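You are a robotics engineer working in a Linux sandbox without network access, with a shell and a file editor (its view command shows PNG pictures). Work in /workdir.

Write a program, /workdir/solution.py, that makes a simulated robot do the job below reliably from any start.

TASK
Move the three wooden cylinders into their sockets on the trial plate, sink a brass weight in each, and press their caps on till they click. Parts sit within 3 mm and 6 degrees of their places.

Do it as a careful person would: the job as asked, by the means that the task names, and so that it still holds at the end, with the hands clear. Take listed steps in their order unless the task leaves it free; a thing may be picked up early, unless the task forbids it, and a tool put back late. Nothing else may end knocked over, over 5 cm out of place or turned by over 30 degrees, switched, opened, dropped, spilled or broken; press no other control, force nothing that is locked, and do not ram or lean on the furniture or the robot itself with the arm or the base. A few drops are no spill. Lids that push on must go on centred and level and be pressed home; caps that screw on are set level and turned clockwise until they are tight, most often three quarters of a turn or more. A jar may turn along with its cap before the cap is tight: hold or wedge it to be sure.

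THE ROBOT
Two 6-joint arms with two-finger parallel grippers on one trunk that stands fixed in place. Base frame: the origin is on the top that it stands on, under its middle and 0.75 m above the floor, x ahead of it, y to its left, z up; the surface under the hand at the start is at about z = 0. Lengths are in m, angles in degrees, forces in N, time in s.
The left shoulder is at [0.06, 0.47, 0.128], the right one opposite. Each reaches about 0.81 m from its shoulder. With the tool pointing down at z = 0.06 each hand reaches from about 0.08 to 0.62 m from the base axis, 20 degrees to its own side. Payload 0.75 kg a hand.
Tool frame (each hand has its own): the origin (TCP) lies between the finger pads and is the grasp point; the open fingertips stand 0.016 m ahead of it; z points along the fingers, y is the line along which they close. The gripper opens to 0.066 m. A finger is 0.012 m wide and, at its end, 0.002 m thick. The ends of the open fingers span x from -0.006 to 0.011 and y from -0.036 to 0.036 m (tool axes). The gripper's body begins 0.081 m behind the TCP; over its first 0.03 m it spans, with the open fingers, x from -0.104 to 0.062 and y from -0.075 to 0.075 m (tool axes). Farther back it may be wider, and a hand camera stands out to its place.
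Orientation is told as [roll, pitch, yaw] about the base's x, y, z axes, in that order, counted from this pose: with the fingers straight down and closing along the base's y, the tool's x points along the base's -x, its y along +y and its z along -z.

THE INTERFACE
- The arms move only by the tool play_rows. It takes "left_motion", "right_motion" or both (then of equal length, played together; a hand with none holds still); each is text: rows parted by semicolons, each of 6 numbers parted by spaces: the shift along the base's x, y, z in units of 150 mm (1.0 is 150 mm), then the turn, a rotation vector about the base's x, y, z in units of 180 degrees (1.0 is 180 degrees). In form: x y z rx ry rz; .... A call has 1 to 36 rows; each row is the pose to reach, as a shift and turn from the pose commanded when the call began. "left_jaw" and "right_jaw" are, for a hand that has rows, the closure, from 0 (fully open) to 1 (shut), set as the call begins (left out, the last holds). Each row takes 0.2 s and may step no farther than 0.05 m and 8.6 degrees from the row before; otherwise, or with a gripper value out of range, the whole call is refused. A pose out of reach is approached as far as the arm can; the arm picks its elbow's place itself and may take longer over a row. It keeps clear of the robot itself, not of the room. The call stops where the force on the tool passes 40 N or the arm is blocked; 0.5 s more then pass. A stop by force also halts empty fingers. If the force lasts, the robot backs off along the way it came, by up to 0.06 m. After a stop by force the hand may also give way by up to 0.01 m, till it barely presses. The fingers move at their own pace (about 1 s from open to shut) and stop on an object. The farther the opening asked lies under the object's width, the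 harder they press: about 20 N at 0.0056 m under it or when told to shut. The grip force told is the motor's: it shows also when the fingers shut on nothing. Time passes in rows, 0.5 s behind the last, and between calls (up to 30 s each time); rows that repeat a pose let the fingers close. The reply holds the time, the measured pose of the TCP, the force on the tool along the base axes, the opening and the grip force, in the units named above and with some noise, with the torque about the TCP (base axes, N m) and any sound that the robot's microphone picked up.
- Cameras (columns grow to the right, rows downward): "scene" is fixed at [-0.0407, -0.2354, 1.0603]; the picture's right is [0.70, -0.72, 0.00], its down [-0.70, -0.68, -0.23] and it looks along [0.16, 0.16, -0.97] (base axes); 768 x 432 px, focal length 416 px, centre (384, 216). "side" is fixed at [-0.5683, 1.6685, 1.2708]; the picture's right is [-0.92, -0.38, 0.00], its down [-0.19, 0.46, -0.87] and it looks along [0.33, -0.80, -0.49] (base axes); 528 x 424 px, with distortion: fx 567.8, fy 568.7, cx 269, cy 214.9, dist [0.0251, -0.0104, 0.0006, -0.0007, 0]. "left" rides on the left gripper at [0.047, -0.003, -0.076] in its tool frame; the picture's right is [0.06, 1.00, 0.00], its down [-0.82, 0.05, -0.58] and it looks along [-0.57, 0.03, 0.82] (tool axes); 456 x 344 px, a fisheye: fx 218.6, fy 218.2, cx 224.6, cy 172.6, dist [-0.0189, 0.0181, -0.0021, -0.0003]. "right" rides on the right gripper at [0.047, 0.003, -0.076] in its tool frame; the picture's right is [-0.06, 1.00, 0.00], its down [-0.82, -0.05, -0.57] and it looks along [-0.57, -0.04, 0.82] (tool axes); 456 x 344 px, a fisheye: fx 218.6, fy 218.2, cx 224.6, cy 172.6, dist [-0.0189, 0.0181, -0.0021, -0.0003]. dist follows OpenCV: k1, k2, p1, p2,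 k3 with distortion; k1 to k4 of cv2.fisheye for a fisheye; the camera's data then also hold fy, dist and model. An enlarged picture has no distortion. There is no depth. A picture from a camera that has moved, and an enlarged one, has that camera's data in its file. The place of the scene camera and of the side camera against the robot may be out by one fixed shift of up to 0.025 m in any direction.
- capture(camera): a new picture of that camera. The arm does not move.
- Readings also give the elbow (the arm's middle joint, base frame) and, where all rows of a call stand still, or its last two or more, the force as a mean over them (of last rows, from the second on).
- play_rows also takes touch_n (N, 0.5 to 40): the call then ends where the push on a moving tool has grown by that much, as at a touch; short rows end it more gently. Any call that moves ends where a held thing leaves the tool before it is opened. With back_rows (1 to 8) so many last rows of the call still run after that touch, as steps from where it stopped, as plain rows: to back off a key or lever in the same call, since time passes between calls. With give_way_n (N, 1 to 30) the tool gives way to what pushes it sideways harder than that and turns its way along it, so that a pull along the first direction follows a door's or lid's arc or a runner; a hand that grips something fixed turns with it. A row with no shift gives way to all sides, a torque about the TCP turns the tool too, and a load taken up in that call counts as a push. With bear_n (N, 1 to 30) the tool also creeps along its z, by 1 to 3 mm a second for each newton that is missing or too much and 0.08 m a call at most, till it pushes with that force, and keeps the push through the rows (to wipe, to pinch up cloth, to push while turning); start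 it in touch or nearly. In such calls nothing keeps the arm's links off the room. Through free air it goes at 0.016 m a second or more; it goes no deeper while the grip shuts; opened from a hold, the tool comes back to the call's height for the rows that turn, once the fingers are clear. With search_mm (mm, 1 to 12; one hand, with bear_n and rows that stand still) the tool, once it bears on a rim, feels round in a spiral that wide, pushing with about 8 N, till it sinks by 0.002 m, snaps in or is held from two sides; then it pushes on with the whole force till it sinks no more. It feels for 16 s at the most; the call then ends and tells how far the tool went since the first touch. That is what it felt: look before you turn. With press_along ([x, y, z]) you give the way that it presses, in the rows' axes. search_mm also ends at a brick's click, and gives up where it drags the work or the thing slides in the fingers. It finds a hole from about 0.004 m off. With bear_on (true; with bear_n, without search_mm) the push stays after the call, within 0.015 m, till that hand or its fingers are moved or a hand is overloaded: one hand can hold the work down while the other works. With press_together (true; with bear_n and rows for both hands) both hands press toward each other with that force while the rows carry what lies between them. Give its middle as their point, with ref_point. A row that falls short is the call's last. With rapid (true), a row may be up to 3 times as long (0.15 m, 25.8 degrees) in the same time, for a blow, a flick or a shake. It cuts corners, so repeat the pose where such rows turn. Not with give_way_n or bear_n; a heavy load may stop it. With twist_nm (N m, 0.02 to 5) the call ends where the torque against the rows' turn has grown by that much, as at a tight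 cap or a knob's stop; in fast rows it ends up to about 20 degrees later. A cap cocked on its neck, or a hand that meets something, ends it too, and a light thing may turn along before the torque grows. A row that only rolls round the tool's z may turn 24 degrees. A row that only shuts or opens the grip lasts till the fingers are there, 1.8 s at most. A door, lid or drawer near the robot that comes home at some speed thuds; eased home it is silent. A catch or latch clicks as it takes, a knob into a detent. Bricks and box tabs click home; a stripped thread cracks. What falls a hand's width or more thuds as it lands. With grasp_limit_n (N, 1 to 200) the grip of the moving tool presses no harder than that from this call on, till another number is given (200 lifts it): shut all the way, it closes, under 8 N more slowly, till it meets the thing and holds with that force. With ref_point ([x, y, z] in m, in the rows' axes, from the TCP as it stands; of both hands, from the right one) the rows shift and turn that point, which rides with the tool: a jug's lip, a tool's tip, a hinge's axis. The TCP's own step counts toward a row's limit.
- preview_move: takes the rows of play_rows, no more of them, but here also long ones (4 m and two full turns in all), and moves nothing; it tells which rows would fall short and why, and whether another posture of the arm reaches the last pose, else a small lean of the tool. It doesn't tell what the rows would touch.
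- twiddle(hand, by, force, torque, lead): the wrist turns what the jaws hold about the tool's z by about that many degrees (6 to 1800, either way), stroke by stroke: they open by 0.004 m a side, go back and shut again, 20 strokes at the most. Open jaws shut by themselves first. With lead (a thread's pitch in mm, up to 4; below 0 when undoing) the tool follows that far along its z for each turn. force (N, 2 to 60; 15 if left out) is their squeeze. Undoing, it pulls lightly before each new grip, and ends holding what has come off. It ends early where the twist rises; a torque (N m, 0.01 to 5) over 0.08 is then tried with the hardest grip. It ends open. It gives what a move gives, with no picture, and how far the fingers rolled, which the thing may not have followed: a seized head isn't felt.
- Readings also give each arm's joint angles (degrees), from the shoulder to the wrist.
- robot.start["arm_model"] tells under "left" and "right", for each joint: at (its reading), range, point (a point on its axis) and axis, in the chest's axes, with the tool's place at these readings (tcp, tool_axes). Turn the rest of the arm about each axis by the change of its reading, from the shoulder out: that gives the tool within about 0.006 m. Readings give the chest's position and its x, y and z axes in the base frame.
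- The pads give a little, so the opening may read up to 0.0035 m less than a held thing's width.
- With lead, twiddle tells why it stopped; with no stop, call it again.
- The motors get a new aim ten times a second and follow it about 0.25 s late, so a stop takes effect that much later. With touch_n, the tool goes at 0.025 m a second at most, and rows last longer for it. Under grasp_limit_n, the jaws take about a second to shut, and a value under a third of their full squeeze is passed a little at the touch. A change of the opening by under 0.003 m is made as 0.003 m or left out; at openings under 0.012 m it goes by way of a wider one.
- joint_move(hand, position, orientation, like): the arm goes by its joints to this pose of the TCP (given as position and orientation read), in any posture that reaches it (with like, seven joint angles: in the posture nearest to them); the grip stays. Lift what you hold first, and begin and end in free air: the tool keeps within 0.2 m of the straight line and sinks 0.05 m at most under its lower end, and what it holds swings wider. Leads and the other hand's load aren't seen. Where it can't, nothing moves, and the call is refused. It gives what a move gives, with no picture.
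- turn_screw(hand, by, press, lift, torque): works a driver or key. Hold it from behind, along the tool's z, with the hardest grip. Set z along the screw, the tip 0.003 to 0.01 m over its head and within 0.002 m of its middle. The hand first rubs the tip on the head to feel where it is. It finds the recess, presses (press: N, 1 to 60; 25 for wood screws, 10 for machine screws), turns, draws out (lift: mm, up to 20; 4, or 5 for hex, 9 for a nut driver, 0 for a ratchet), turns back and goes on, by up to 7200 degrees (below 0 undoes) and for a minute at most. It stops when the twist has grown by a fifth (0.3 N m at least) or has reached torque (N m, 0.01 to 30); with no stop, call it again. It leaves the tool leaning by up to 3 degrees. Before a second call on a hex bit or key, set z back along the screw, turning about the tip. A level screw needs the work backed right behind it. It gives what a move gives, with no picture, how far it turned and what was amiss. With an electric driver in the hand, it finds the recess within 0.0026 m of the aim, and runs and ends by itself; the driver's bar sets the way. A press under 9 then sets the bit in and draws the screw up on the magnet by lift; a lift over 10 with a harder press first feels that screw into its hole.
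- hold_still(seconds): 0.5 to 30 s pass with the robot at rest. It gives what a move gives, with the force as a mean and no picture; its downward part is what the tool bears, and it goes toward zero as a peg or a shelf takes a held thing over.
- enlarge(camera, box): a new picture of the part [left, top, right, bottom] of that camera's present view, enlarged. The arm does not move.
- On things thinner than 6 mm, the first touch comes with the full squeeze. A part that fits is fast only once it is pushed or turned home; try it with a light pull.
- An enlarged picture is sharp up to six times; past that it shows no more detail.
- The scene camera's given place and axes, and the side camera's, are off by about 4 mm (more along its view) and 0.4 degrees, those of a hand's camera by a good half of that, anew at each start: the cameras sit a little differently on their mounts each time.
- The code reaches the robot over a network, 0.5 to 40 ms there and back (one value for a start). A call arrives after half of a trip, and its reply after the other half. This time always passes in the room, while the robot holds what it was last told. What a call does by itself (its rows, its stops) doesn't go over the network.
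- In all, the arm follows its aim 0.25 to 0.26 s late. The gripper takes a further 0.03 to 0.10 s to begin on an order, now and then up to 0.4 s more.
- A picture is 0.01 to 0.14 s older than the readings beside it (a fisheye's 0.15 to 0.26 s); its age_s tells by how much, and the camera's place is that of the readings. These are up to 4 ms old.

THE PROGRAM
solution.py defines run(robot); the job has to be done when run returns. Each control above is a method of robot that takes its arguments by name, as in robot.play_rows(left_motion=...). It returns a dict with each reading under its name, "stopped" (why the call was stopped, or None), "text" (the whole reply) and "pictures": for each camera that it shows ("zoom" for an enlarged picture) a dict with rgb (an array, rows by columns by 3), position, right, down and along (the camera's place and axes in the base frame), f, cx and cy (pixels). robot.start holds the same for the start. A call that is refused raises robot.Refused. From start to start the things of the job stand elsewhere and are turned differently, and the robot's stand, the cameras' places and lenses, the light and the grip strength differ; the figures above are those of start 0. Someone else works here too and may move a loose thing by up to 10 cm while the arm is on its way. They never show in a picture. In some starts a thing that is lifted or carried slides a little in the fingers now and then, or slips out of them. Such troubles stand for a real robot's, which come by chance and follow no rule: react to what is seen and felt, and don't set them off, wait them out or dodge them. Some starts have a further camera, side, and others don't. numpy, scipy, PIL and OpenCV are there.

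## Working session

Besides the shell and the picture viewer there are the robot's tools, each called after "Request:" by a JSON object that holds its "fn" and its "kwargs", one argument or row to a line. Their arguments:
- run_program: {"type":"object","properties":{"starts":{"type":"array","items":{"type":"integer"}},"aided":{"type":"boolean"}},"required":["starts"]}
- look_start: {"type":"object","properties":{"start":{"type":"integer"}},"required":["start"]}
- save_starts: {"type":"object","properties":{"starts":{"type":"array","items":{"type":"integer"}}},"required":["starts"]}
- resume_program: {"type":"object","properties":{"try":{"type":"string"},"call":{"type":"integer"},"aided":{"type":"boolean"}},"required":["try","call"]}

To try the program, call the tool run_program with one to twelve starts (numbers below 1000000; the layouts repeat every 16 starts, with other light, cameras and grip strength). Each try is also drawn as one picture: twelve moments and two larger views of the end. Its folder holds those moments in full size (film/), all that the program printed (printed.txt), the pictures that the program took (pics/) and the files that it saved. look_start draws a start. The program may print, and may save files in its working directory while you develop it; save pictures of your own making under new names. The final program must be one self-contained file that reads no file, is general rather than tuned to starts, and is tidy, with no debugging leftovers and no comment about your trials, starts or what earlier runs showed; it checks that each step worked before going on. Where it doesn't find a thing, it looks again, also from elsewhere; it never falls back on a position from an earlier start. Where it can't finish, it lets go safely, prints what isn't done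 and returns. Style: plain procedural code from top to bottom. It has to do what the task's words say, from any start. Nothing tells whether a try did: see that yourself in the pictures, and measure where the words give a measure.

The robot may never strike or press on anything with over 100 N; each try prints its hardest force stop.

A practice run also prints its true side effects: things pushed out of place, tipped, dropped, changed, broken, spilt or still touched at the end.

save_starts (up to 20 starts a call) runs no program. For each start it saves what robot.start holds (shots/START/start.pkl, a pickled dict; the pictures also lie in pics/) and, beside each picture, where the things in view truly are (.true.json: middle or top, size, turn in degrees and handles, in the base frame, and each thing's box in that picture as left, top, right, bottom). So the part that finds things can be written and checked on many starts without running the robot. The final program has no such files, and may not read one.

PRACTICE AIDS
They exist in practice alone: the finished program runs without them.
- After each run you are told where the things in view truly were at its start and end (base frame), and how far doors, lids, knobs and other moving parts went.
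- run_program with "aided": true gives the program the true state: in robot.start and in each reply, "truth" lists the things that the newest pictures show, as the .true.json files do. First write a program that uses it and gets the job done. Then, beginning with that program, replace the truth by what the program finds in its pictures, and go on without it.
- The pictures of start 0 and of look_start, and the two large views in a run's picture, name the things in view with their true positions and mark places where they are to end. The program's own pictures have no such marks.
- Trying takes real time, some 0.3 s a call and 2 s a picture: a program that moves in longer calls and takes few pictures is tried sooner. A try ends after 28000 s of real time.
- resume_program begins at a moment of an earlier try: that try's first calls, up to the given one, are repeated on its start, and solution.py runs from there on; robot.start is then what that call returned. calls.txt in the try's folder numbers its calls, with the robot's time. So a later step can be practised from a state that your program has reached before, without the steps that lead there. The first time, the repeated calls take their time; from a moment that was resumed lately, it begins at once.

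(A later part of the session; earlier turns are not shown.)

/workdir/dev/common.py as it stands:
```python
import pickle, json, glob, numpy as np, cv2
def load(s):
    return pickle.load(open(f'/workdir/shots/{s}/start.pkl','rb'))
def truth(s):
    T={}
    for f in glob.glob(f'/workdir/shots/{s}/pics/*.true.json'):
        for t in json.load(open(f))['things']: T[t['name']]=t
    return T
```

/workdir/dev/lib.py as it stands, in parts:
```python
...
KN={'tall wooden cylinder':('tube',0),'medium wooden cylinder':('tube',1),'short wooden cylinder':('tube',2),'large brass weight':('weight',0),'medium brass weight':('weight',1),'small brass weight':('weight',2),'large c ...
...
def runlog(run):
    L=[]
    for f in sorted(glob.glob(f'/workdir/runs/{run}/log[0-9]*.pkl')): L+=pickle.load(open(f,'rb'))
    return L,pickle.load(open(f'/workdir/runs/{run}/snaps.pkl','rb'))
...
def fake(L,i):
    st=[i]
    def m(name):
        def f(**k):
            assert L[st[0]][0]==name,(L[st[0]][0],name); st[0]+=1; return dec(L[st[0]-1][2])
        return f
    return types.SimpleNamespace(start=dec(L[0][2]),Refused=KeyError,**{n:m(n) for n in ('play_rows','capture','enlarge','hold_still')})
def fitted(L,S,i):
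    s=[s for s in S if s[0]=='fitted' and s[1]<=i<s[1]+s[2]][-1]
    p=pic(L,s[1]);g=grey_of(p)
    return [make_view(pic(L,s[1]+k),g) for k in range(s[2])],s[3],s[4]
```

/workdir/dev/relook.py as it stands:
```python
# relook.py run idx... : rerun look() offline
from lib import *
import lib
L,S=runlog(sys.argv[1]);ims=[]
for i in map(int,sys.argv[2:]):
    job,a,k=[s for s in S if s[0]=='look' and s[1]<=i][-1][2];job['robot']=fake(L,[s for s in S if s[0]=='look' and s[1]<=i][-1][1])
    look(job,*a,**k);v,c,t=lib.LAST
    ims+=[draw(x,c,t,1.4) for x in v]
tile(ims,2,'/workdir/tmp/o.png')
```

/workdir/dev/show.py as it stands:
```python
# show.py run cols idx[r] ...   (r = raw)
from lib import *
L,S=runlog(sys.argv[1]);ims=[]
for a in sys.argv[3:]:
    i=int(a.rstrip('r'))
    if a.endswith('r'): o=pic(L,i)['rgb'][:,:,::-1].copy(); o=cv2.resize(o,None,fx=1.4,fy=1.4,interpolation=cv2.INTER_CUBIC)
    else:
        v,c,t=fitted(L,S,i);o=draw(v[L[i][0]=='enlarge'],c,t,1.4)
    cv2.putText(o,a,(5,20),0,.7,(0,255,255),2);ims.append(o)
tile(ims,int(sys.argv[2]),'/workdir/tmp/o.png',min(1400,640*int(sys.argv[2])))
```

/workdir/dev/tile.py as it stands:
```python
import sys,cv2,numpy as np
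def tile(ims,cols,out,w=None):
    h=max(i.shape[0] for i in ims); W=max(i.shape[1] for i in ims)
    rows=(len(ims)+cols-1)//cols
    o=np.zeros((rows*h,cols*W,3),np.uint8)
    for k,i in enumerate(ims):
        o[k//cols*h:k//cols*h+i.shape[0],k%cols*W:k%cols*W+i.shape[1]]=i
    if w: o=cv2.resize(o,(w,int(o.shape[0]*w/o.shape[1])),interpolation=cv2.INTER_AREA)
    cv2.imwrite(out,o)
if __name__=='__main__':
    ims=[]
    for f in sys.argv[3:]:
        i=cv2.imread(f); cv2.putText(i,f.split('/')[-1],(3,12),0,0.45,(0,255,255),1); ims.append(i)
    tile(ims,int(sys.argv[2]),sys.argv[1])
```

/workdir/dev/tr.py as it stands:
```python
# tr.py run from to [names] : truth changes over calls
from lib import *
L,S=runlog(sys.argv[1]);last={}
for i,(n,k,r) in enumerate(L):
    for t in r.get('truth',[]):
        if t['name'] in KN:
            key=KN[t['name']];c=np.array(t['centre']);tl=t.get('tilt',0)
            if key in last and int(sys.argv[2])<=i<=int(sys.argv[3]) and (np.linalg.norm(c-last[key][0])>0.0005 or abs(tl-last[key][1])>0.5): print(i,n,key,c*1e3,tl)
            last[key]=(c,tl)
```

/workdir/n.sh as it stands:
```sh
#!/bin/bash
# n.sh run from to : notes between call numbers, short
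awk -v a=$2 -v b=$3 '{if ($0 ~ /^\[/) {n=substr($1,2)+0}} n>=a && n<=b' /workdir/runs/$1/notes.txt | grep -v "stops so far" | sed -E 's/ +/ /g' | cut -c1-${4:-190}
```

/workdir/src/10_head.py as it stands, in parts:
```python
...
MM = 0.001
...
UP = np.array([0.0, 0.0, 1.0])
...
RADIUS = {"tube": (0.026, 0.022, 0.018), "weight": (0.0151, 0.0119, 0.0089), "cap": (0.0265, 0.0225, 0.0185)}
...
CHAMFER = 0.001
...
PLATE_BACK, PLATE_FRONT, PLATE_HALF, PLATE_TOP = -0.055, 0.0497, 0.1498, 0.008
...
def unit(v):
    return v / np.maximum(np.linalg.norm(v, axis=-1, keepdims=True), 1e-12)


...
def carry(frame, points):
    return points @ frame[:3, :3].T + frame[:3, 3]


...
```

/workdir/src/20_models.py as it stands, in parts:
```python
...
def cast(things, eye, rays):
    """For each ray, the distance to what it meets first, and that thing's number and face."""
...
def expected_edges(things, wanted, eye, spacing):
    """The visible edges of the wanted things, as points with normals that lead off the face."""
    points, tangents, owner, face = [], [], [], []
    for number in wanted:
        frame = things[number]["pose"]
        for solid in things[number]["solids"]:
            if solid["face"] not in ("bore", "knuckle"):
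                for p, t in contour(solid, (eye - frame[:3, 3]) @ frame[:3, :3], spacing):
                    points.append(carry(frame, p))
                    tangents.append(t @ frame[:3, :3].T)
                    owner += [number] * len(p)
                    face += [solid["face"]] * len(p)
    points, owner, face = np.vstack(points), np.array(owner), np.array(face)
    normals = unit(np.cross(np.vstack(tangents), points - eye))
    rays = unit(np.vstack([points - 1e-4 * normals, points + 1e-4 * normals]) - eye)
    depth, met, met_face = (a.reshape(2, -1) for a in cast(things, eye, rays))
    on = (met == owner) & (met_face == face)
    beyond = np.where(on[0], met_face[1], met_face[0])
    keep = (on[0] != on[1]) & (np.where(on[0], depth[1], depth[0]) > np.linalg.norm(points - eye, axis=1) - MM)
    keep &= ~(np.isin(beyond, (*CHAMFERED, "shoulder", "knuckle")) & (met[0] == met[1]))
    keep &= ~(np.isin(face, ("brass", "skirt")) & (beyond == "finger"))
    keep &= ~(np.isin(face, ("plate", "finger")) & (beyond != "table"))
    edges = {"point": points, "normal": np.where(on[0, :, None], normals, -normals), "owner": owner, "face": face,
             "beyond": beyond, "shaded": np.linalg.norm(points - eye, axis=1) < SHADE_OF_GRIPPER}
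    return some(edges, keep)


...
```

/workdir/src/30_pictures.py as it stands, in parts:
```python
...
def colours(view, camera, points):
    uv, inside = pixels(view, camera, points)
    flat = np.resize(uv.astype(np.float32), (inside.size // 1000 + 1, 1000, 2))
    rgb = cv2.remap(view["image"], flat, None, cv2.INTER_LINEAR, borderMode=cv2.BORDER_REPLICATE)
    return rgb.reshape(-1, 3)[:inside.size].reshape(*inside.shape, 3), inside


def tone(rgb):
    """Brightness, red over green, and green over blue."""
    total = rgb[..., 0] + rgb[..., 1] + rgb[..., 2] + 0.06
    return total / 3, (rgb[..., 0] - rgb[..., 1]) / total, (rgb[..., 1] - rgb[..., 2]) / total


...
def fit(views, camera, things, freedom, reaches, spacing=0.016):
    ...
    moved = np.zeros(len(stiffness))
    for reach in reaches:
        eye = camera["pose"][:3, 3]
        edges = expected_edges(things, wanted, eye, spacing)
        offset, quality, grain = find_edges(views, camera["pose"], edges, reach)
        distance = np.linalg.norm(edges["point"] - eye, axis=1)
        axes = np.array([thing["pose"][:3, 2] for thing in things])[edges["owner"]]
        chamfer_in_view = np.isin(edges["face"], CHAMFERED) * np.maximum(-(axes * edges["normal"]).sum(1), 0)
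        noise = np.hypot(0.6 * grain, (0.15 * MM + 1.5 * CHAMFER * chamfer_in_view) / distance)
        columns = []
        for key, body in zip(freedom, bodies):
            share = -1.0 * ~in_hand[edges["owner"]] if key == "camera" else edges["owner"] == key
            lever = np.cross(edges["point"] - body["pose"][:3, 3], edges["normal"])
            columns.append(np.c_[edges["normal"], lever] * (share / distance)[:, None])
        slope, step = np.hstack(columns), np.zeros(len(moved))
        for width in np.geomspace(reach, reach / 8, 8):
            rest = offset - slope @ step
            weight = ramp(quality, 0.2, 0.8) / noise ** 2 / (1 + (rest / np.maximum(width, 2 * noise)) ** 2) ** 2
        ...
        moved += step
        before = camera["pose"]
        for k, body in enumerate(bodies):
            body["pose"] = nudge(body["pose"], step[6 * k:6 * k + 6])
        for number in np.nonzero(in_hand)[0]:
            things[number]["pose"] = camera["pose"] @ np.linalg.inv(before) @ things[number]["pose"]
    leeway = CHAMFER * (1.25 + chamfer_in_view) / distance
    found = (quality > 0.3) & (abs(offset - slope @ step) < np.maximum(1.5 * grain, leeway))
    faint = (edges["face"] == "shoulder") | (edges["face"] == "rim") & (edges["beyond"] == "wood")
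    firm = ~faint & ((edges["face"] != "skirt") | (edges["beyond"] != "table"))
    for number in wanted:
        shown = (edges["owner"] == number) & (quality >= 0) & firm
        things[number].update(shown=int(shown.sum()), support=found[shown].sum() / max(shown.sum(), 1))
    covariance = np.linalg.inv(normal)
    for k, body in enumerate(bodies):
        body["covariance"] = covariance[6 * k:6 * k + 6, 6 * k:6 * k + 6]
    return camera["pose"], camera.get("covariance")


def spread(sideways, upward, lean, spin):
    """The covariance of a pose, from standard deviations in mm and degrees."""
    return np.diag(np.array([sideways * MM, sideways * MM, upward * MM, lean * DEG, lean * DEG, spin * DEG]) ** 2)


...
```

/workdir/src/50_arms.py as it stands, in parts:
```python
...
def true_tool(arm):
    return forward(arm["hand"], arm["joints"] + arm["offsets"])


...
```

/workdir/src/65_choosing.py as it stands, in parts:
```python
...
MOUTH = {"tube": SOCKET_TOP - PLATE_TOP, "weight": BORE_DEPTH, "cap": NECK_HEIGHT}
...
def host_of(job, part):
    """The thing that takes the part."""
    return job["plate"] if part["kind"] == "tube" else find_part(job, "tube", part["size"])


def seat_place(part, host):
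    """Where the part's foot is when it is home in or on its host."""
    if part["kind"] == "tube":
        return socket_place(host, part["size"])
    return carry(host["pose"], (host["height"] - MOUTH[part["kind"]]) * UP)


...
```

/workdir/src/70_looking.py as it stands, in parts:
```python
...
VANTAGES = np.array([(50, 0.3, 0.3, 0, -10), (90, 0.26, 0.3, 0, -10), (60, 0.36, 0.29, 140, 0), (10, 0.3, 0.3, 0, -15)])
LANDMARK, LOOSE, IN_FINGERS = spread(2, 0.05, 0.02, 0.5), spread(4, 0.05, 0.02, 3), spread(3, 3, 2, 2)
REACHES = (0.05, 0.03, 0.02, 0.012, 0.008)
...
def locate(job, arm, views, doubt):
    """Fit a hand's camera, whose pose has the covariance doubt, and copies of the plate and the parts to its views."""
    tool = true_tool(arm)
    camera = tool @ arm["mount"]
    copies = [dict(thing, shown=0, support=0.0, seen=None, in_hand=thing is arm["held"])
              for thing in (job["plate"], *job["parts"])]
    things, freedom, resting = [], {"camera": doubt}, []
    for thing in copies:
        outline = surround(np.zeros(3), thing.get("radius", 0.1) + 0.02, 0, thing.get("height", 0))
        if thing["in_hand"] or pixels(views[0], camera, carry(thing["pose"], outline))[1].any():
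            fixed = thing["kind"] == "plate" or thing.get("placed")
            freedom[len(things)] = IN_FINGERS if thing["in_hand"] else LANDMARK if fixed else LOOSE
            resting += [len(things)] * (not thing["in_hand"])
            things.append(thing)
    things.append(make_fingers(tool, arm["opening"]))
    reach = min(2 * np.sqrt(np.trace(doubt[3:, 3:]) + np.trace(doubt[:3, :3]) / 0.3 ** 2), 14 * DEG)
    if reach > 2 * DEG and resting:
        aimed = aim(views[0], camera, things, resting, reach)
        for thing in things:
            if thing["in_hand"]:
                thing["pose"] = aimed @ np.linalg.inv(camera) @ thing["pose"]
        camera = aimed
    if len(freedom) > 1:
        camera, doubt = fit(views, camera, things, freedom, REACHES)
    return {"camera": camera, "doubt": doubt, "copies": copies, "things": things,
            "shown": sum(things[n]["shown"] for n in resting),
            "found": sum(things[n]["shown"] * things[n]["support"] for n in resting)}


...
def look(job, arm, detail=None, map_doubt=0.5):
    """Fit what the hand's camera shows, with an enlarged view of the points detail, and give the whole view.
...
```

```bash
cd /workdir && ./n.sh 012_start3 800 860 170; cd dev; python tr.py 012_start3 795 860; ../n.sh 012_start3 1110 1153 170
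```

```text
[800 638s] look [ 2.1 2. -1.8] [0.4 0.2 0.2] p:0.94/123 t0:0.96/25 t1:0.91/11 c1:1.00/8 c0:0.91/126 grip [ 2.7 0. 10. ] [-10.1 -1.4]
[800 638s] hover 38 off [ 3. 2.1 -0.9] lean 2.4
[805 641s] look [0.4 0.6 0.2] [-0.5 -0.3 -0.1] p:0.90/134 t0:0.56/39 t1:0.92/13 c1:1.00/5 c0:0.91/128 grip [ 2.7 0. 10. ] [-10.2 -1.5]
[805 641s] hover 38 off [-0.1 2.4 -0.1] lean 0.7
[810 644s] look [ 0. 0.3 -0.7] [-0.3 0.1 -0. ] p:0.92/131 t0:0.61/46 t1:0.92/12 c1:1.00/13 c0:0.89/132 grip [2.7 0.1 9.9] [-10.1 -1.4]
[810 644s] hover 19 off [ 0.3 -0.2 -2. ] lean 0.4
[815 649s] lower False [-0. -1.4 -1. ]
[819 651s] look [0.1 0.1 0.3] [ 0.3 0.1 -0. ] p:0.93/123 t0:1.00/32 t1:0.73/11 c1:1.00/14 c0:0.91/133 grip [2.7 0.1 9.9] [-10.1 -1.4]
[819 651s] hover 19 off [ 1. -3.2 -1.5] lean 0.2
[823 653s] look [-0.1 0.2 -0.2] [-0.2 0.1 -0. ] p:0.92/129 t0:0.64/45 t1:0.82/11 c1:1.00/13 c0:0.91/130 grip [ 2.7 0.1 10. ] [-10.1 -1.4]
[823 653s] hover 19 off [-1. 2.3 -0.1] lean 0.5
[840 667s] lower False [ 0.4 -1.6 -1. ]
[844 669s] look [ 0.9 0. -1.4] [-0.3 -0.1 0. ] p:0.92/125 t0:0.77/39 t1:0.91/11 c1:1.00/14 c0:0.89/130 grip [2.7 0.1 9.9] [-10.1 -1.4]
[844 669s] hover 19 off [ 0.1 0.7 -1.7] lean 0.2
[859 682s] lower False [ 3. -2.4 -2. ]
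795 play_rows ('cap', 0) [316.  73. 228.] 2
796 play_rows ('cap', 0) [319.  77. 227.] 3
797 play_rows ('cap', 0) [319.  78. 227.] 3
798 play_rows ('cap', 0) [319.  75. 228.] 2
801 play_rows ('cap', 0) [318.  73. 228.] 0
802 play_rows ('cap', 0) [317.  74. 229.] 0
806 play_rows ('cap', 0) [318.  72. 212.] 0
807 play_rows ('cap', 0) [318.  71. 210.] 0
808 play_rows ('cap', 0) [317.  71. 208.] 0
811 play_rows ('cap', 0) [317.  70. 207.] 0
812 play_rows ('cap', 0) [316.  71. 204.] 1
814 play_rows ('cap', 0) [316.  70. 204.] 1
815 play_rows ('cap', 0) [317.  70. 204.] 1
816 play_rows ('cap', 0) [317.  72. 208.] 1
817 play_rows ('cap', 0) [317.  72. 209.] 1
820 play_rows ('cap', 0) [315.  74. 210.] 0
821 play_rows ('cap', 0) [316.  74. 210.] 0
825 play_rows ('cap', 0) [316.  73. 211.] 0
826 play_rows ('cap', 0) [317.  71. 211.] 1
827 play_rows ('cap', 0) [318.  71. 211.] 1
828 play_rows ('cap', 0) [316.  73. 211.] 0
830 play_rows ('cap', 0) [317.  71. 211.] 1
832 play_rows ('cap', 0) [316.  73. 211.] 0
834 play_rows ('cap', 0) [317.  71. 207.] 0
835 play_rows ('cap', 0) [316.  71. 205.] 0
836 play_rows ('cap', 0) [317.  71. 204.] 0
838 play_rows ('cap', 0) [317.  70. 204.] 0
840 play_rows ('weight', 0) [317.  74. 176.] 0
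841 play_rows ('weight', 0) [316.  75. 176.] 0
841 play_rows ('cap', 0) [317.  73. 210.] 1
842 play_rows ('cap', 0) [316.  72. 210.] 1
845 play_rows ('cap', 0) [317.  71. 210.] 0
847 play_rows ('cap', 0) [319.  71. 211.] 1
848 play_rows ('cap', 0) [319.  72. 211.] 1
849 play_rows ('cap', 0) [317.  71. 211.] 0
852 play_rows ('cap', 0) [317.  72. 211.] 0
853 play_rows ('cap', 0) [318.  71. 209.] 1
854 play_rows ('cap', 0) [319.  70. 208.] 1
855 play_rows ('cap', 0) [319.  71. 206.] 1
856 play_rows ('cap', 0) [319.  71. 204.] 1
857 play_rows ('weight', 0) [315.  74. 176.] 0
857 play_rows ('cap', 0) [319.  70. 204.] 1
858 play_rows ('weight', 0) [316.  74. 176.] 0
859 play_rows ('tube', 0) [316.  74.  98.] 1
859 play_rows ('weight', 0) [316.  73. 176.] 1
859 play_rows ('cap', 0) [319.  69. 204.] 1
860 play_rows ('tube', 0) [316.  75.  98.] 0
860 play_rows ('weight', 0) [316.  75. 176.] 0
860 play_rows ('cap', 0) [316.  72. 211.] 1
[1111 884s] opening 0.0512 for 0.053
[1113 886s] look [-0.1 -0.3 -0.8] [0. 0. 0.] p:0.97/89 t1:0.70/10 c0:0.89/90 grip [ 2.3 -0. 10.8] [-9.8 -0.3]
[1114 886s] travel left to [0.323 0.074 0.262] room [37. 19. 19.]
[1116 889s] look [ 0.9 -0.6 1.7] [-0.7 0.4 0. ] p:0.93/134 t0:0.93/45 t1:0.85/13 w0:0.82/17 c2:0.67/6 c1:1.00/4 c0:0.89/125 grip [ 2.7 0. 11. ] [-7.5 -0. ]
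[1121 892s] look [ 1.5 0.2 -1.3] [0.4 0.2 0.1] p:0.90/125 t0:0.90/31 t1:1.00/11 c1:1.00/10 c0:0.91/128 grip [ 2.3 0.1 10.9] [-9.8 -0.2]
[1121 892s] hover 38 off [ 1.7 0.1 -2.7] lean 2.9
[1125 894s] look [ 0.7 0. -0.3] [0.1 0.1 0. ] p:0.88/127 t0:0.91/33 t1:1.00/13 c1:1.00/7 c0:0.90/130 grip [ 2.2 0.1 10.9] [-9.9 -0.2]
[1125 894s] hover 38 off [-0.1 -1.2 -1.5] lean 0.2
[1129 897s] look [-0.1 0. -0. ] [-0.2 -0.3 -0. ] p:0.88/130 t0:0.59/44 t1:0.82/11 c1:1.00/15 c0:0.90/132 grip [ 2.3 0.1 10.9] [-9.8 -0.2]
[1129 897s] hover 19 off [-3. 0.8 0.5] lean 0.4
[1133 899s] look [ 0.3 -0.2 -0.6] [ 0.1 0.1 -0. ] p:0.90/125 t0:0.97/35 t1:0.82/11 c1:1.00/13 c0:0.92/130 grip [ 2.3 0.1 10.9] [-9.8 -0.1]
[1133 899s] hover 19 off [ 2.7 -1.9 0.3] lean 0.2
[1141 906s] lower True [ 0. -1.2 -7.7]
[1143 908s] down [ 0.7 -0.2 1.4] for 2
[1146 912s] TEXT heard: snap
[1146 912s] push 8.2: [ 0.9 -0.5 -0.8] lead [-0.2 1.9 0.2 0.2 0.4 -0.2]
[1147 912s] push 13.6: [ 1.1 -0.7 -0.7] lead [-0.2 2.4 0.9 0. 0.2 -0.1]
[1148 913s] rest [ 1.1 -0.9 -0.8]
[1153 917s] look [ 0.2 -0.4 -0.2] [0.3 0.2 0.1] p:0.98/123 t0:0.90/29 t1:0.94/16 c2:1.00/12 c1:1.00/44 c0:0.95/119
[1153 917s] left: seated True support 0.95 off 0.2 clicked True
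[1153 917s] travel left to [0.28 0.47 0.32] room [36. 36. 83.]
```

```bash
cd /workdir/dev && python show.py 012_start3 2 809 810 818 819
```

```text
(no output)
```

View /workdir/tmp/o.png

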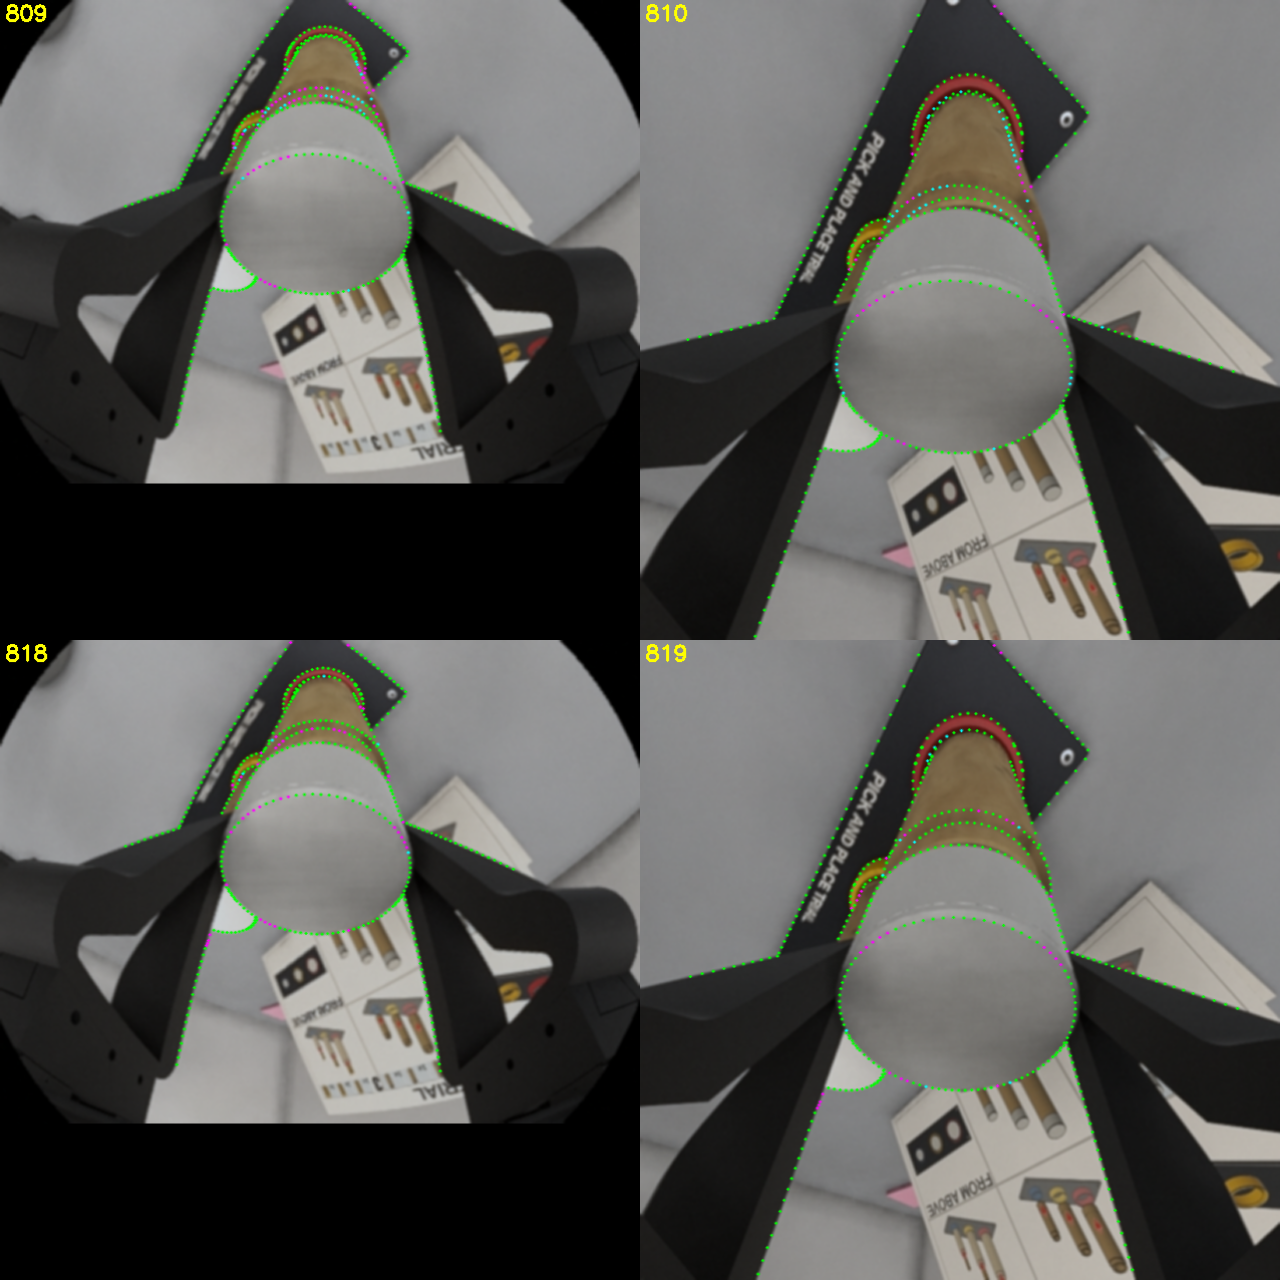

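```bash
cd /workdir/dev && cat > replay2.py <<'E'
# replay2.py step RUNS : rerun hover looks offline; error of (held - host) against the truth
from lib import *
import lib
from multiprocessing import Pool
lib.note_look=lambda *a:None
def one(run):
    L,S=runlog(run); T={}; TT=[]
    for n,k,r in L:
        T=dict(T); T.update({KN[t['name']]:np.array(t['centre']) for t in r.get('truth',[]) if t['name'] in KN}); TT.append(T)
    out=[]
    for s in [s for s in S if s[0]=='look' and s[2][1][0]['held'] and len(s[2][1])>1 and s[2][1][1] is not None][::int(sys.argv[1])]:
        job,a,k=s[2]; job['robot']=fake(L,s[1]); arm=a[0]; p=arm['held']
        lib.look(job,*a,**k); h=host_of(job,p); T=TT[s[1]+1]
        est=carry(true_tool(arm)@arm['grip'],p['height']/2*UP)-seat_place(p,h['seen'])
        if p['kind']=='tube':
            px=round(TT[-1][('tube',1)][0]-0.015,1)+0.015; seat=np.array([px,-0.02+(1-p['size'])*0.095,PLATE_TOP])
        else: seat=T[('tube',p['size'])]+UP*(h['height']/2-MOUTH[p['kind']])
        e=(est-(T[p['kind'],p['size']]-seat))*1e3
        out.append((run,s[1],p['kind'],p['size'],e,h['seen']['support'],p['seen']['support']))
    return out
if __name__=='__main__':
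    R=sum(Pool(2).map(one,sys.argv[2:],1),[])
    for kind in RADIUS:
        E=np.array([r[4] for r in R if r[2]==kind])
        if len(E): d=np.hypot(E[:,0],E[:,1]); print(kind,len(E),'mean',E.mean(0),'std',E.std(0),'p50/90/max',np.percentile(d,[50,90,100]))
    for r in sorted(R,key=lambda r:-np.hypot(*r[4][:2]))[:8]: print(*r[:5],f"{r[5]:.2f} {r[6]:.2f}")
E
time OMP_NUM_THREADS=1 python replay2.py 1 012_start3 012_start15 012_start0 012_start1
```

```text
tube 29 mean [-0.23 -0.11  0.29] std [0.54 0.61 0.37] p50/90/max [0.7  1.14 2.31]
weight 25 mean [ 0.16 -0.13 -0.42] std [0.57 0.77 0.42] p50/90/max [0.73 1.36 2.49]
cap 35 mean [-0.8   1.79 -0.81] std [1.15 1.88 1.16] p50/90/max [1.49 4.76 5.03]
012_start3 961 cap 0 [-2.39  4.42 -0.52] 0.49 0.90
012_start3 1042 cap 0 [-3.26  3.72 -1.52] 0.61 0.92
012_start3 1054 cap 0 [-3.38  3.58 -1.94] 0.65 0.90
012_start3 1002 cap 0 [-2.26  4.28 -2.84] 0.67 0.91
012_start3 1018 cap 0 [-2.83  3.69 -2.08] 0.59 0.90
012_start3 970 cap 0 [-2.74  3.73 -0.82] 0.40 0.89
012_start3 965 cap 0 [-1.32  4.23 -0.86] 0.68 0.91
012_start3 984 cap 0 [-1.    3.97 -3.3 ] 0.78 0.91
real	0m10.512s
user	0m17.426s
sys	0m1.032s
```

```bash
cd /workdir && python - <<'E'
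import re
p='src/30_pictures.py'; s=open(p).read()
s=s.replace("""        noise = np.hypot(0.6 * grain, (0.15 * MM + 1.5 * CHAMFER * chamfer_in_view) / distance)
""","""        faint = (edges["face"] == "shoulder") | (edges["face"] == "rim") & (edges["beyond"] == "wood")
        noise = np.hypot(0.6 * grain, (0.15 * MM + 1.5 * CHAMFER * np.maximum(chamfer_in_view, faint)) / distance)
""")
s=s.replace("""    faint = (edges["face"] == "shoulder") | (edges["face"] == "rim") & (edges["beyond"] == "wood")
    firm""","    firm")
open(p,'w').write(s)
E
cd dev; OMP_NUM_THREADS=1 python replay2.py 1 012_start3 012_start15 012_start0 012_start1
cd ..; python - <<'E'
p='src/70_looking.py'; s=open(p).read()
s=s.replace("""LANDMARK, LOOSE, IN_FINGERS = spread(2, 0.05, 0.02, 0.5), spread(4, 0.05, 0.02, 3), spread(3, 3, 2, 2)""",
"""SCREWED_DOWN, SEATED = spread(0.05, 0.05, 0.02, 0.02), spread(1, 0.05, 0.02, 0.5)
LOOSE, IN_FINGERS = spread(4, 0.05, 0.02, 3), spread(3, 3, 2, 2)""")
s=s.replace("""            fixed = thing["kind"] == "plate" or thing.get("placed")
            freedom[len(things)] = IN_FINGERS if thing["in_hand"] else LANDMARK if fixed else LOOSE
""","""            at_rest = SCREWED_DOWN if thing["kind"] == "plate" else SEATED if thing.get("placed") else LOOSE
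            freedom[len(things)] = IN_FINGERS if thing["in_hand"] else at_rest
""")
open(p,'w').write(s)
E
cd dev; OMP_NUM_THREADS=1 python replay2.py 1 012_start3 012_start15 012_start0 012_start1
```

```text
tube 29 mean [-0.21 -0.09  0.23] std [0.53 0.59 0.38] p50/90/max [0.67 1.11 2.24]
weight 25 mean [ 0.09 -0.22 -0.19] std [0.55 0.79 0.37] p50/90/max [0.82 1.27 2.49]
cap 35 mean [-0.08  0.64 -0.35] std [0.52 1.03 0.78] p50/90/max [0.65 2.28 3.48]
012_start3 1054 cap 0 [-1.78  2.99 -1.83] 0.87 0.90
012_start3 1042 cap 0 [-0.91  3.28 -1.31] 0.84 0.91
012_start1 686 cap 2 [-0.71  3.14  0.61] 0.68 0.90
012_start3 446 weight 1 [-0.11 -2.49 -0.04] 0.93 0.73
012_start3 1018 cap 0 [-0.46  2.36 -1.98] 0.97 0.90
012_start3 84 tube 1 [-1.46 -1.7  -0.41] 0.91 0.87
012_start3 454 weight 1 [1.84 1.04 0.41] 0.89 0.77
012_start3 901 cap 0 [-0.18  2.09 -1.75] 0.97 0.90
tube 29 mean [-0.21 -0.1   0.19] std [0.52 0.59 0.36] p50/90/max [0.68 1.12 2.23]
weight 25 mean [ 0.11 -0.23 -0.2 ] std [0.54 0.75 0.36] p50/90/max [0.69 1.26 2.42]
cap 35 mean [-0.14  0.73 -0.33] std [0.49 1.13 0.69] p50/90/max [0.69 2.92 3.68]
012_start3 1054 cap 0 [-1.69  3.26 -1.14] 0.76 0.90
012_start3 1042 cap 0 [-1.03  3.34 -0.86] 0.84 0.91
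012_start3 1018 cap 0 [-0.53  3.27 -1.19] 0.76 0.90
012_start1 686 cap 2 [-0.61  3.04  0.93] 0.85 0.90
012_start3 1002 cap 0 [-0.4   2.62 -1.65] 0.91 0.92
012_start3 446 weight 1 [-0.02 -2.42 -0.14] 0.93 0.73
012_start3 901 cap 0 [-0.24  2.3  -1.64] 0.94 0.90
012_start3 84 tube 1 [-1.43 -1.71 -0.41] 0.91 0.87
```

```bash
cd /workdir/dev && sed -i 's/ims+=\[draw(x,c,t,1.4) for x in v\]/ims+=[draw(x,c,t,1.4) for x in v[-1:]]/' relook.py && OMP_NUM_THREADS=1 python relook.py 012_start3 1054 1018 446 84; python tr.py 012_start3 1048 1058;  python tr.py 012_start3 443 456; python tr.py 012_start3 80 88
```

```text
   look 0 d [0.3 1.4 1.1] [0.  0.5 0. ] p:0.95/116 t0:0.76/29 t1:0.90/10 c1:1.00/14 c0:0.90/131
   look 0 d [-0.3  1.8  1.3] [ 0.   0.3 -0. ] p:0.97/122 t0:0.76/29 t1:0.91/11 c1:1.00/12 c0:0.90/131
   look 0 d [-4.4 -1.2 -1.9] [-0.9  0.5  0. ] p:0.65/112 t0:0.92/37 t1:0.93/61 w1:0.73/99 w0:0.36/11 w2:0.89/36
   look 0 d [-1.1 -0.7  0. ] [-0.1  0.  -0.1] p:0.91/149 t1:0.87/209 t2:0.71/49 w2:0.96/28 c1:1.00/10
1048 play_rows ('cap', 0) [321.  70. 204.] 3
1049 play_rows ('cap', 0) [321.  69. 204.] 3
1051 play_rows ('tube', 0) [316.  74.  98.] 0
1051 play_rows ('cap', 0) [321.  68. 204.] 3
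1052 play_rows ('tube', 0) [316.  75.  98.] 0
1052 play_rows ('cap', 0) [318.  70. 212.] 2
1053 play_rows ('cap', 0) [319.  71. 211.] 2
1056 play_rows ('cap', 0) [319.  70. 210.] 2
1057 play_rows ('cap', 0) [319.  70. 211.] 2
1058 play_rows ('cap', 0) [320.  69. 211.] 1
443 play_rows ('weight', 1) [312. -19. 195.] 1
444 play_rows ('weight', 1) [310. -21. 194.] 1
445 play_rows ('weight', 1) [311. -19. 194.] 1
448 play_rows ('weight', 1) [316. -19. 194.] 0
449 play_rows ('weight', 1) [316. -18. 193.] 0
452 play_rows ('weight', 1) [315. -19. 187.] 0
453 play_rows ('weight', 1) [314. -21. 186.] 0
81 play_rows ('tube', 1) [316. -18. 109.] 1
82 play_rows ('tube', 1) [315. -21. 108.] 1
83 play_rows ('tube', 1) [316. -20. 109.] 1
85 enlarge ('tube', 1) [316. -19. 109.] 1
87 play_rows ('tube', 1) [317. -19. 103.] 0
88 play_rows ('tube', 1) [317. -19. 102.] 1
```

View /workdir/tmp/o.png

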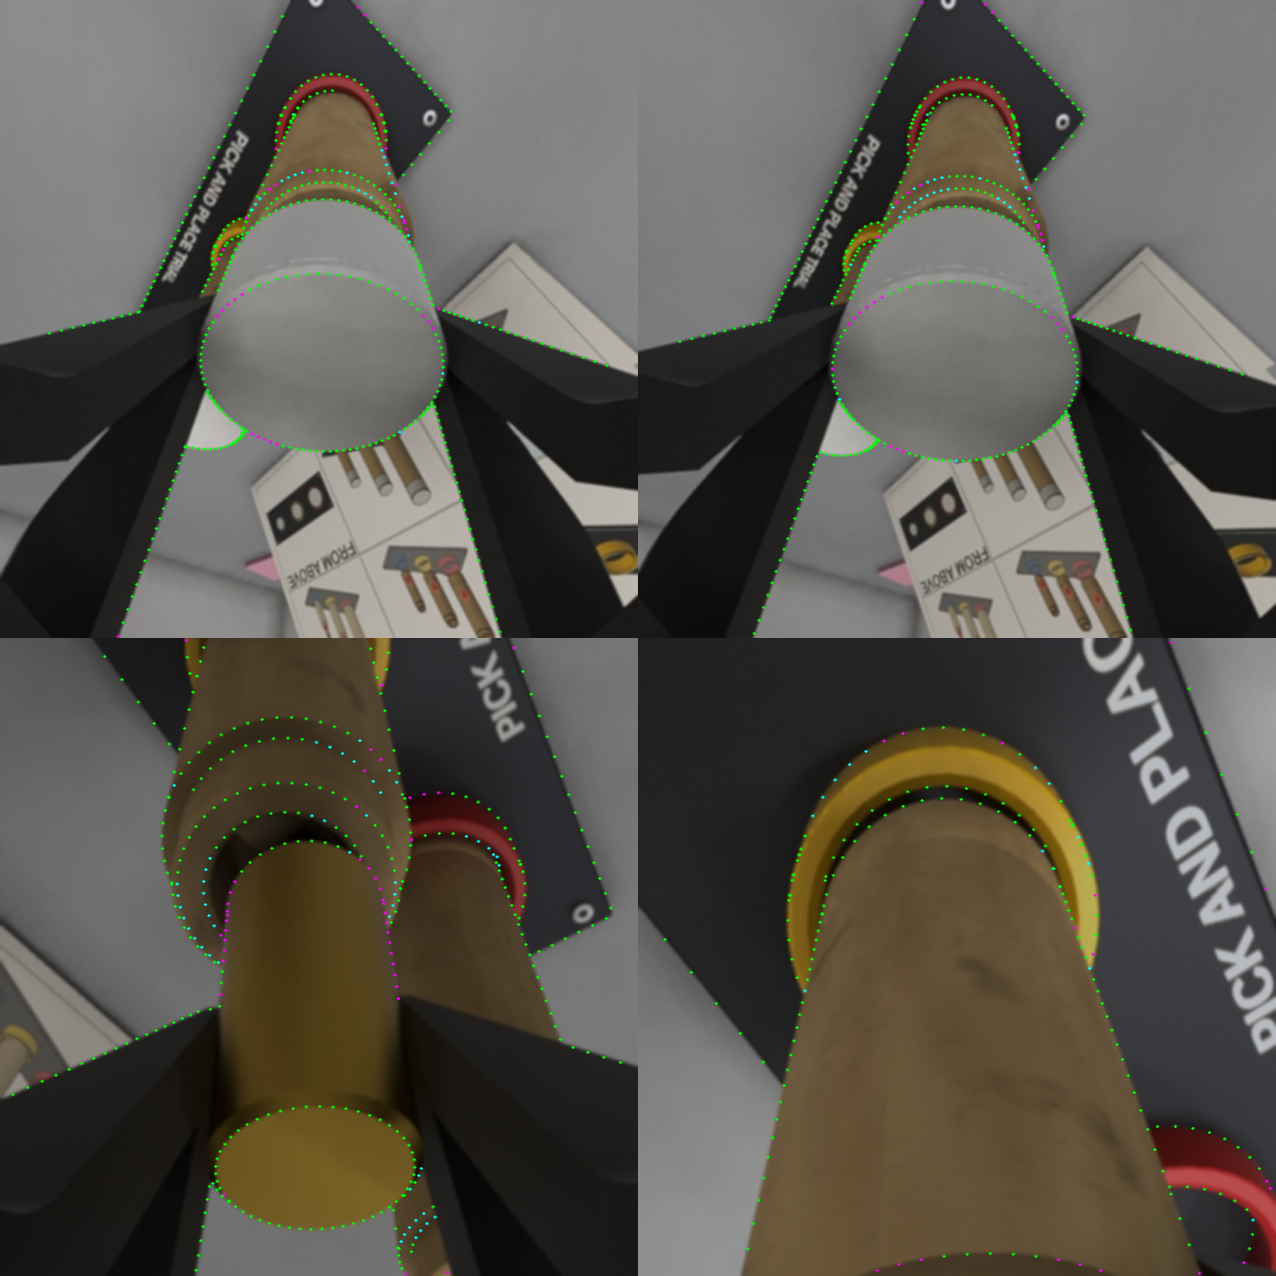

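```bash
cd /workdir/dev && cat > t22.py <<'E'
from lib import *
for run in sys.argv[1:]:
    L,S=runlog(run)
    for s in [s for s in S if s[0]=='fitted' and s[2]==2 and s[1]<790]:
        v,c,t=fitted(L,S,s[1]); held=[x for x in t if x.get('in_hand') and x['kind'] in('weight','cap')]
        if not held: continue
        n=[i for i,x in enumerate(t) if x['kind']=='tube' and x['size']==held[0]['size']][0]
        tube=t[n]; r,h=tube['radius'],tube['height']; loc=(c[:3,3]-tube['pose'][:3,3])@tube['pose'][:3,:3]; a0=np.arctan2(loc[1],loc[0])+np.linspace(-.6,.6,15)
        prof=[(r,h-14e-3-d*1e-3) for d in(6,4,2)]+[(r-d*1e-3,h-14e-3) for d in(.7,1.5,2.3)]+[(r-3e-3,h-d*1e-3) for d in(12,7,3)]+[(r-d*1e-3,h) for d in (4.5,5.5,6.5)]
        o=[]
        for rr,z in prof:
            P=carry(tube['pose'],np.c_[rr*np.cos(a0),rr*np.sin(a0),np.full(15,z)]); d,ow,f=cast(t,c[:3,3],unit(P-c[:3,3]))
            o.append(tone(colours(v[1],c,P)[0])[0].mean() if (ow==n).all() else np.nan)
        print(run[-2:],s[1],held[0]['kind'][0],held[0]['size'],' '.join('  .' if np.isnan(x) else f"{x*100:3.0f}" for x in o).replace(' ',' '),f"{tube['support']:.2f}")
E
OMP_NUM_THREADS=1 python t22.py 012_start3 012_start15 012_start0 012_start1
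```

```text
t3 380 w 0  77  77  77  74  73  70  71  77  78  80  79  78 0.99
t3 384 w 0  72  72  73  69  67  65  65  72  73  72  71  71 0.99
t3 446 w 1  42  42  42  33  32  30  36  39  39  36  35  35 0.93
t3 450 w 1  42  42  42  33  32  31  37  39  39  39  38  38 0.91
t3 454 w 1  40  40  40  30  29  28  35  37  37  33  33  32 0.89
t3 504 w 2  44  44  44  38  38  36  41  45  45  46  46  46 1.00
t3 508 w 2  41  41  41  35  34  33  38  42  42  38  38  37 1.00
t3 566 c 2  41  41  41  36  35  34  37  41  41  36  35  34 0.93
t3 570 c 2  43  43  43  37  36  35  40  44  44  37  36  35 0.86
t3 574 c 2  44  44  44  32  31  30  39   .   .   .   .   . 0.97
t3 621 c 1  56  56  57  57  56  54  51  57  58  54  52  50 0.98
t3 628 c 1  49  50  50  50  49  48  45  50  51  46  44  42 0.96
t3 632 c 1  56  56  56  54  52  50  51  56  57   .   .   . 0.95
15 407 w 1  52  52  51  44  43  41  47  52  52  50  49  48 0.90
15 413 w 1  59  59  58  50  49  46  54  60  60  58  57  56 0.96
15 417 w 1  55  55  54  47  44  43  50  55  55  50  49  48 0.90
15 469 w 2  47  47  47  43  42  40  44  49  49  52  52  52 0.95
15 474 w 2  46  46  46  42  40  38  43  47  48  48  47  47 0.98
t0 373 w 1  49  49  49  40  39  37  45  49  49  48  47  46 0.96
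t0 377 w 1  49  49  49  40  39  37  44  48  48  48  47  47 0.92
t0 381 w 1  48  48  48  39  38  36  43  47  47  40  39  38 0.90
t0 446 w 0  63  64  64  63  62  59  60  64  65  63  62  61 0.97
t0 451 w 0  69  69  70  68  66  64  67  70  74  73  71  71 0.94
t0 455 w 0  72  72  73  71  69  65  70  73  76  74  73  72 0.97
t1 384 w 1  49  49  49  40  39  37  45  50  49  45  43  42 0.93
t1 388 w 1  50  50  50  40  39  38  46  50  50  41  38  36 0.92
t1 448 w 2  45  45  45  40  38  37  41  45  45  45  44  44 1.00
t1 452 w 2  53  53  53  49  47  45  49  54  54  60  60  59 1.00
t1 456 w 2  51  51  51  44  43  41  47  51  51  44  43  42 1.00
t1 556 w 0  65  65  65  70  68  66  59  66  67  74  74  72 0.99
t1 561 w 0  62  63  63  67  65  63  57  64  64  68  67  65 0.99
t1 617 c 1  50  50  50  56  54  53  46  53  55  57  56  53 0.93
t1 624 c 1  45  45  45  46  44  42  39  44   .   .   .   . 0.98
t1 686 c 2  50  50  51  51  51  51  43  40  43  51  52  50 0.89
t1 690 c 2  52  52  52  37  36  35  45   .   .   .   .   . 0.96
t1 742 c 0  37  37  37  30  29  28  35  39  39  30  29  28 0.97
t1 746 c 0  40  39  39  30  29  28  37  41  41  31  29  29 0.97
t1 750 c 0  35  35  35  23  22  22  33  36  37   .   .   . 0.97
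t1 760 c 0  35  35  35  22  22  21  32  35   .   .   .   . 0.97
```

```bash
cd /workdir && cp src/20_models.py tmp/20_bak.py && python - <<'E'
p='src/20_models.py'; s=open(p).read()
s=s.replace("""    keep &= ~(np.isin(face, ("brass", "skirt")) & (beyond == "finger"))
""","""    keep &= ~(np.isin(face, ("brass", "skirt")) & (beyond == "finger"))
    keep &= ~(np.isin(face, ("shoulder", "rim")) & (beyond == "wood"))
""")
open(p,'w').write(s)
E
cd dev; OMP_NUM_THREADS=1 python replay2.py 1 012_start3 012_start15 012_start0 012_start1; OMP_NUM_THREADS=1 python relook.py 012_start1 686 117
```

```text
tube 29 mean [-0.2  -0.1   0.19] std [0.52 0.58 0.36] p50/90/max [0.69 1.11 2.2 ]
weight 25 mean [ 0.08 -0.23 -0.16] std [0.55 0.79 0.36] p50/90/max [0.76 1.35 2.41]
cap 35 mean [-0.08  0.69 -0.26] std [0.59 1.   0.77] p50/90/max [0.75 1.93 4.69]
012_start1 746 cap 0 [2.05 4.22 1.62] 0.64 1.00
012_start1 686 cap 2 [-0.55  3.    0.94] 0.81 0.90
012_start3 1054 cap 0 [-1.63  1.91 -1.06] 1.00 0.90
012_start3 446 weight 1 [-0.03 -2.41 -0.1 ] 0.93 0.74
012_start3 84 tube 1 [-1.41 -1.69 -0.41] 0.91 0.87
012_start3 454 weight 1 [1.81 0.98 0.42] 0.90 0.77
012_start3 1042 cap 0 [-0.93  1.8  -0.59] 1.00 0.92
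012_start3 1018 cap 0 [-0.39  1.74 -1.03] 1.00 0.90
   look 0 d [ 3.3 -1.6 -0.9] [-0.9  0.3  0.5] p:0.85/113 t0:0.80/20 t1:0.83/6 t2:0.81/27 w0:0.45/11 c2:0.90/113 c1:1.00/40
   look 0 d [  3.  -13.1   5. ] [ 0.2 -0.1 -0.4] p:0.75/161 t0:0.99/126 t1:0.67/18 w1:0.97/39
```

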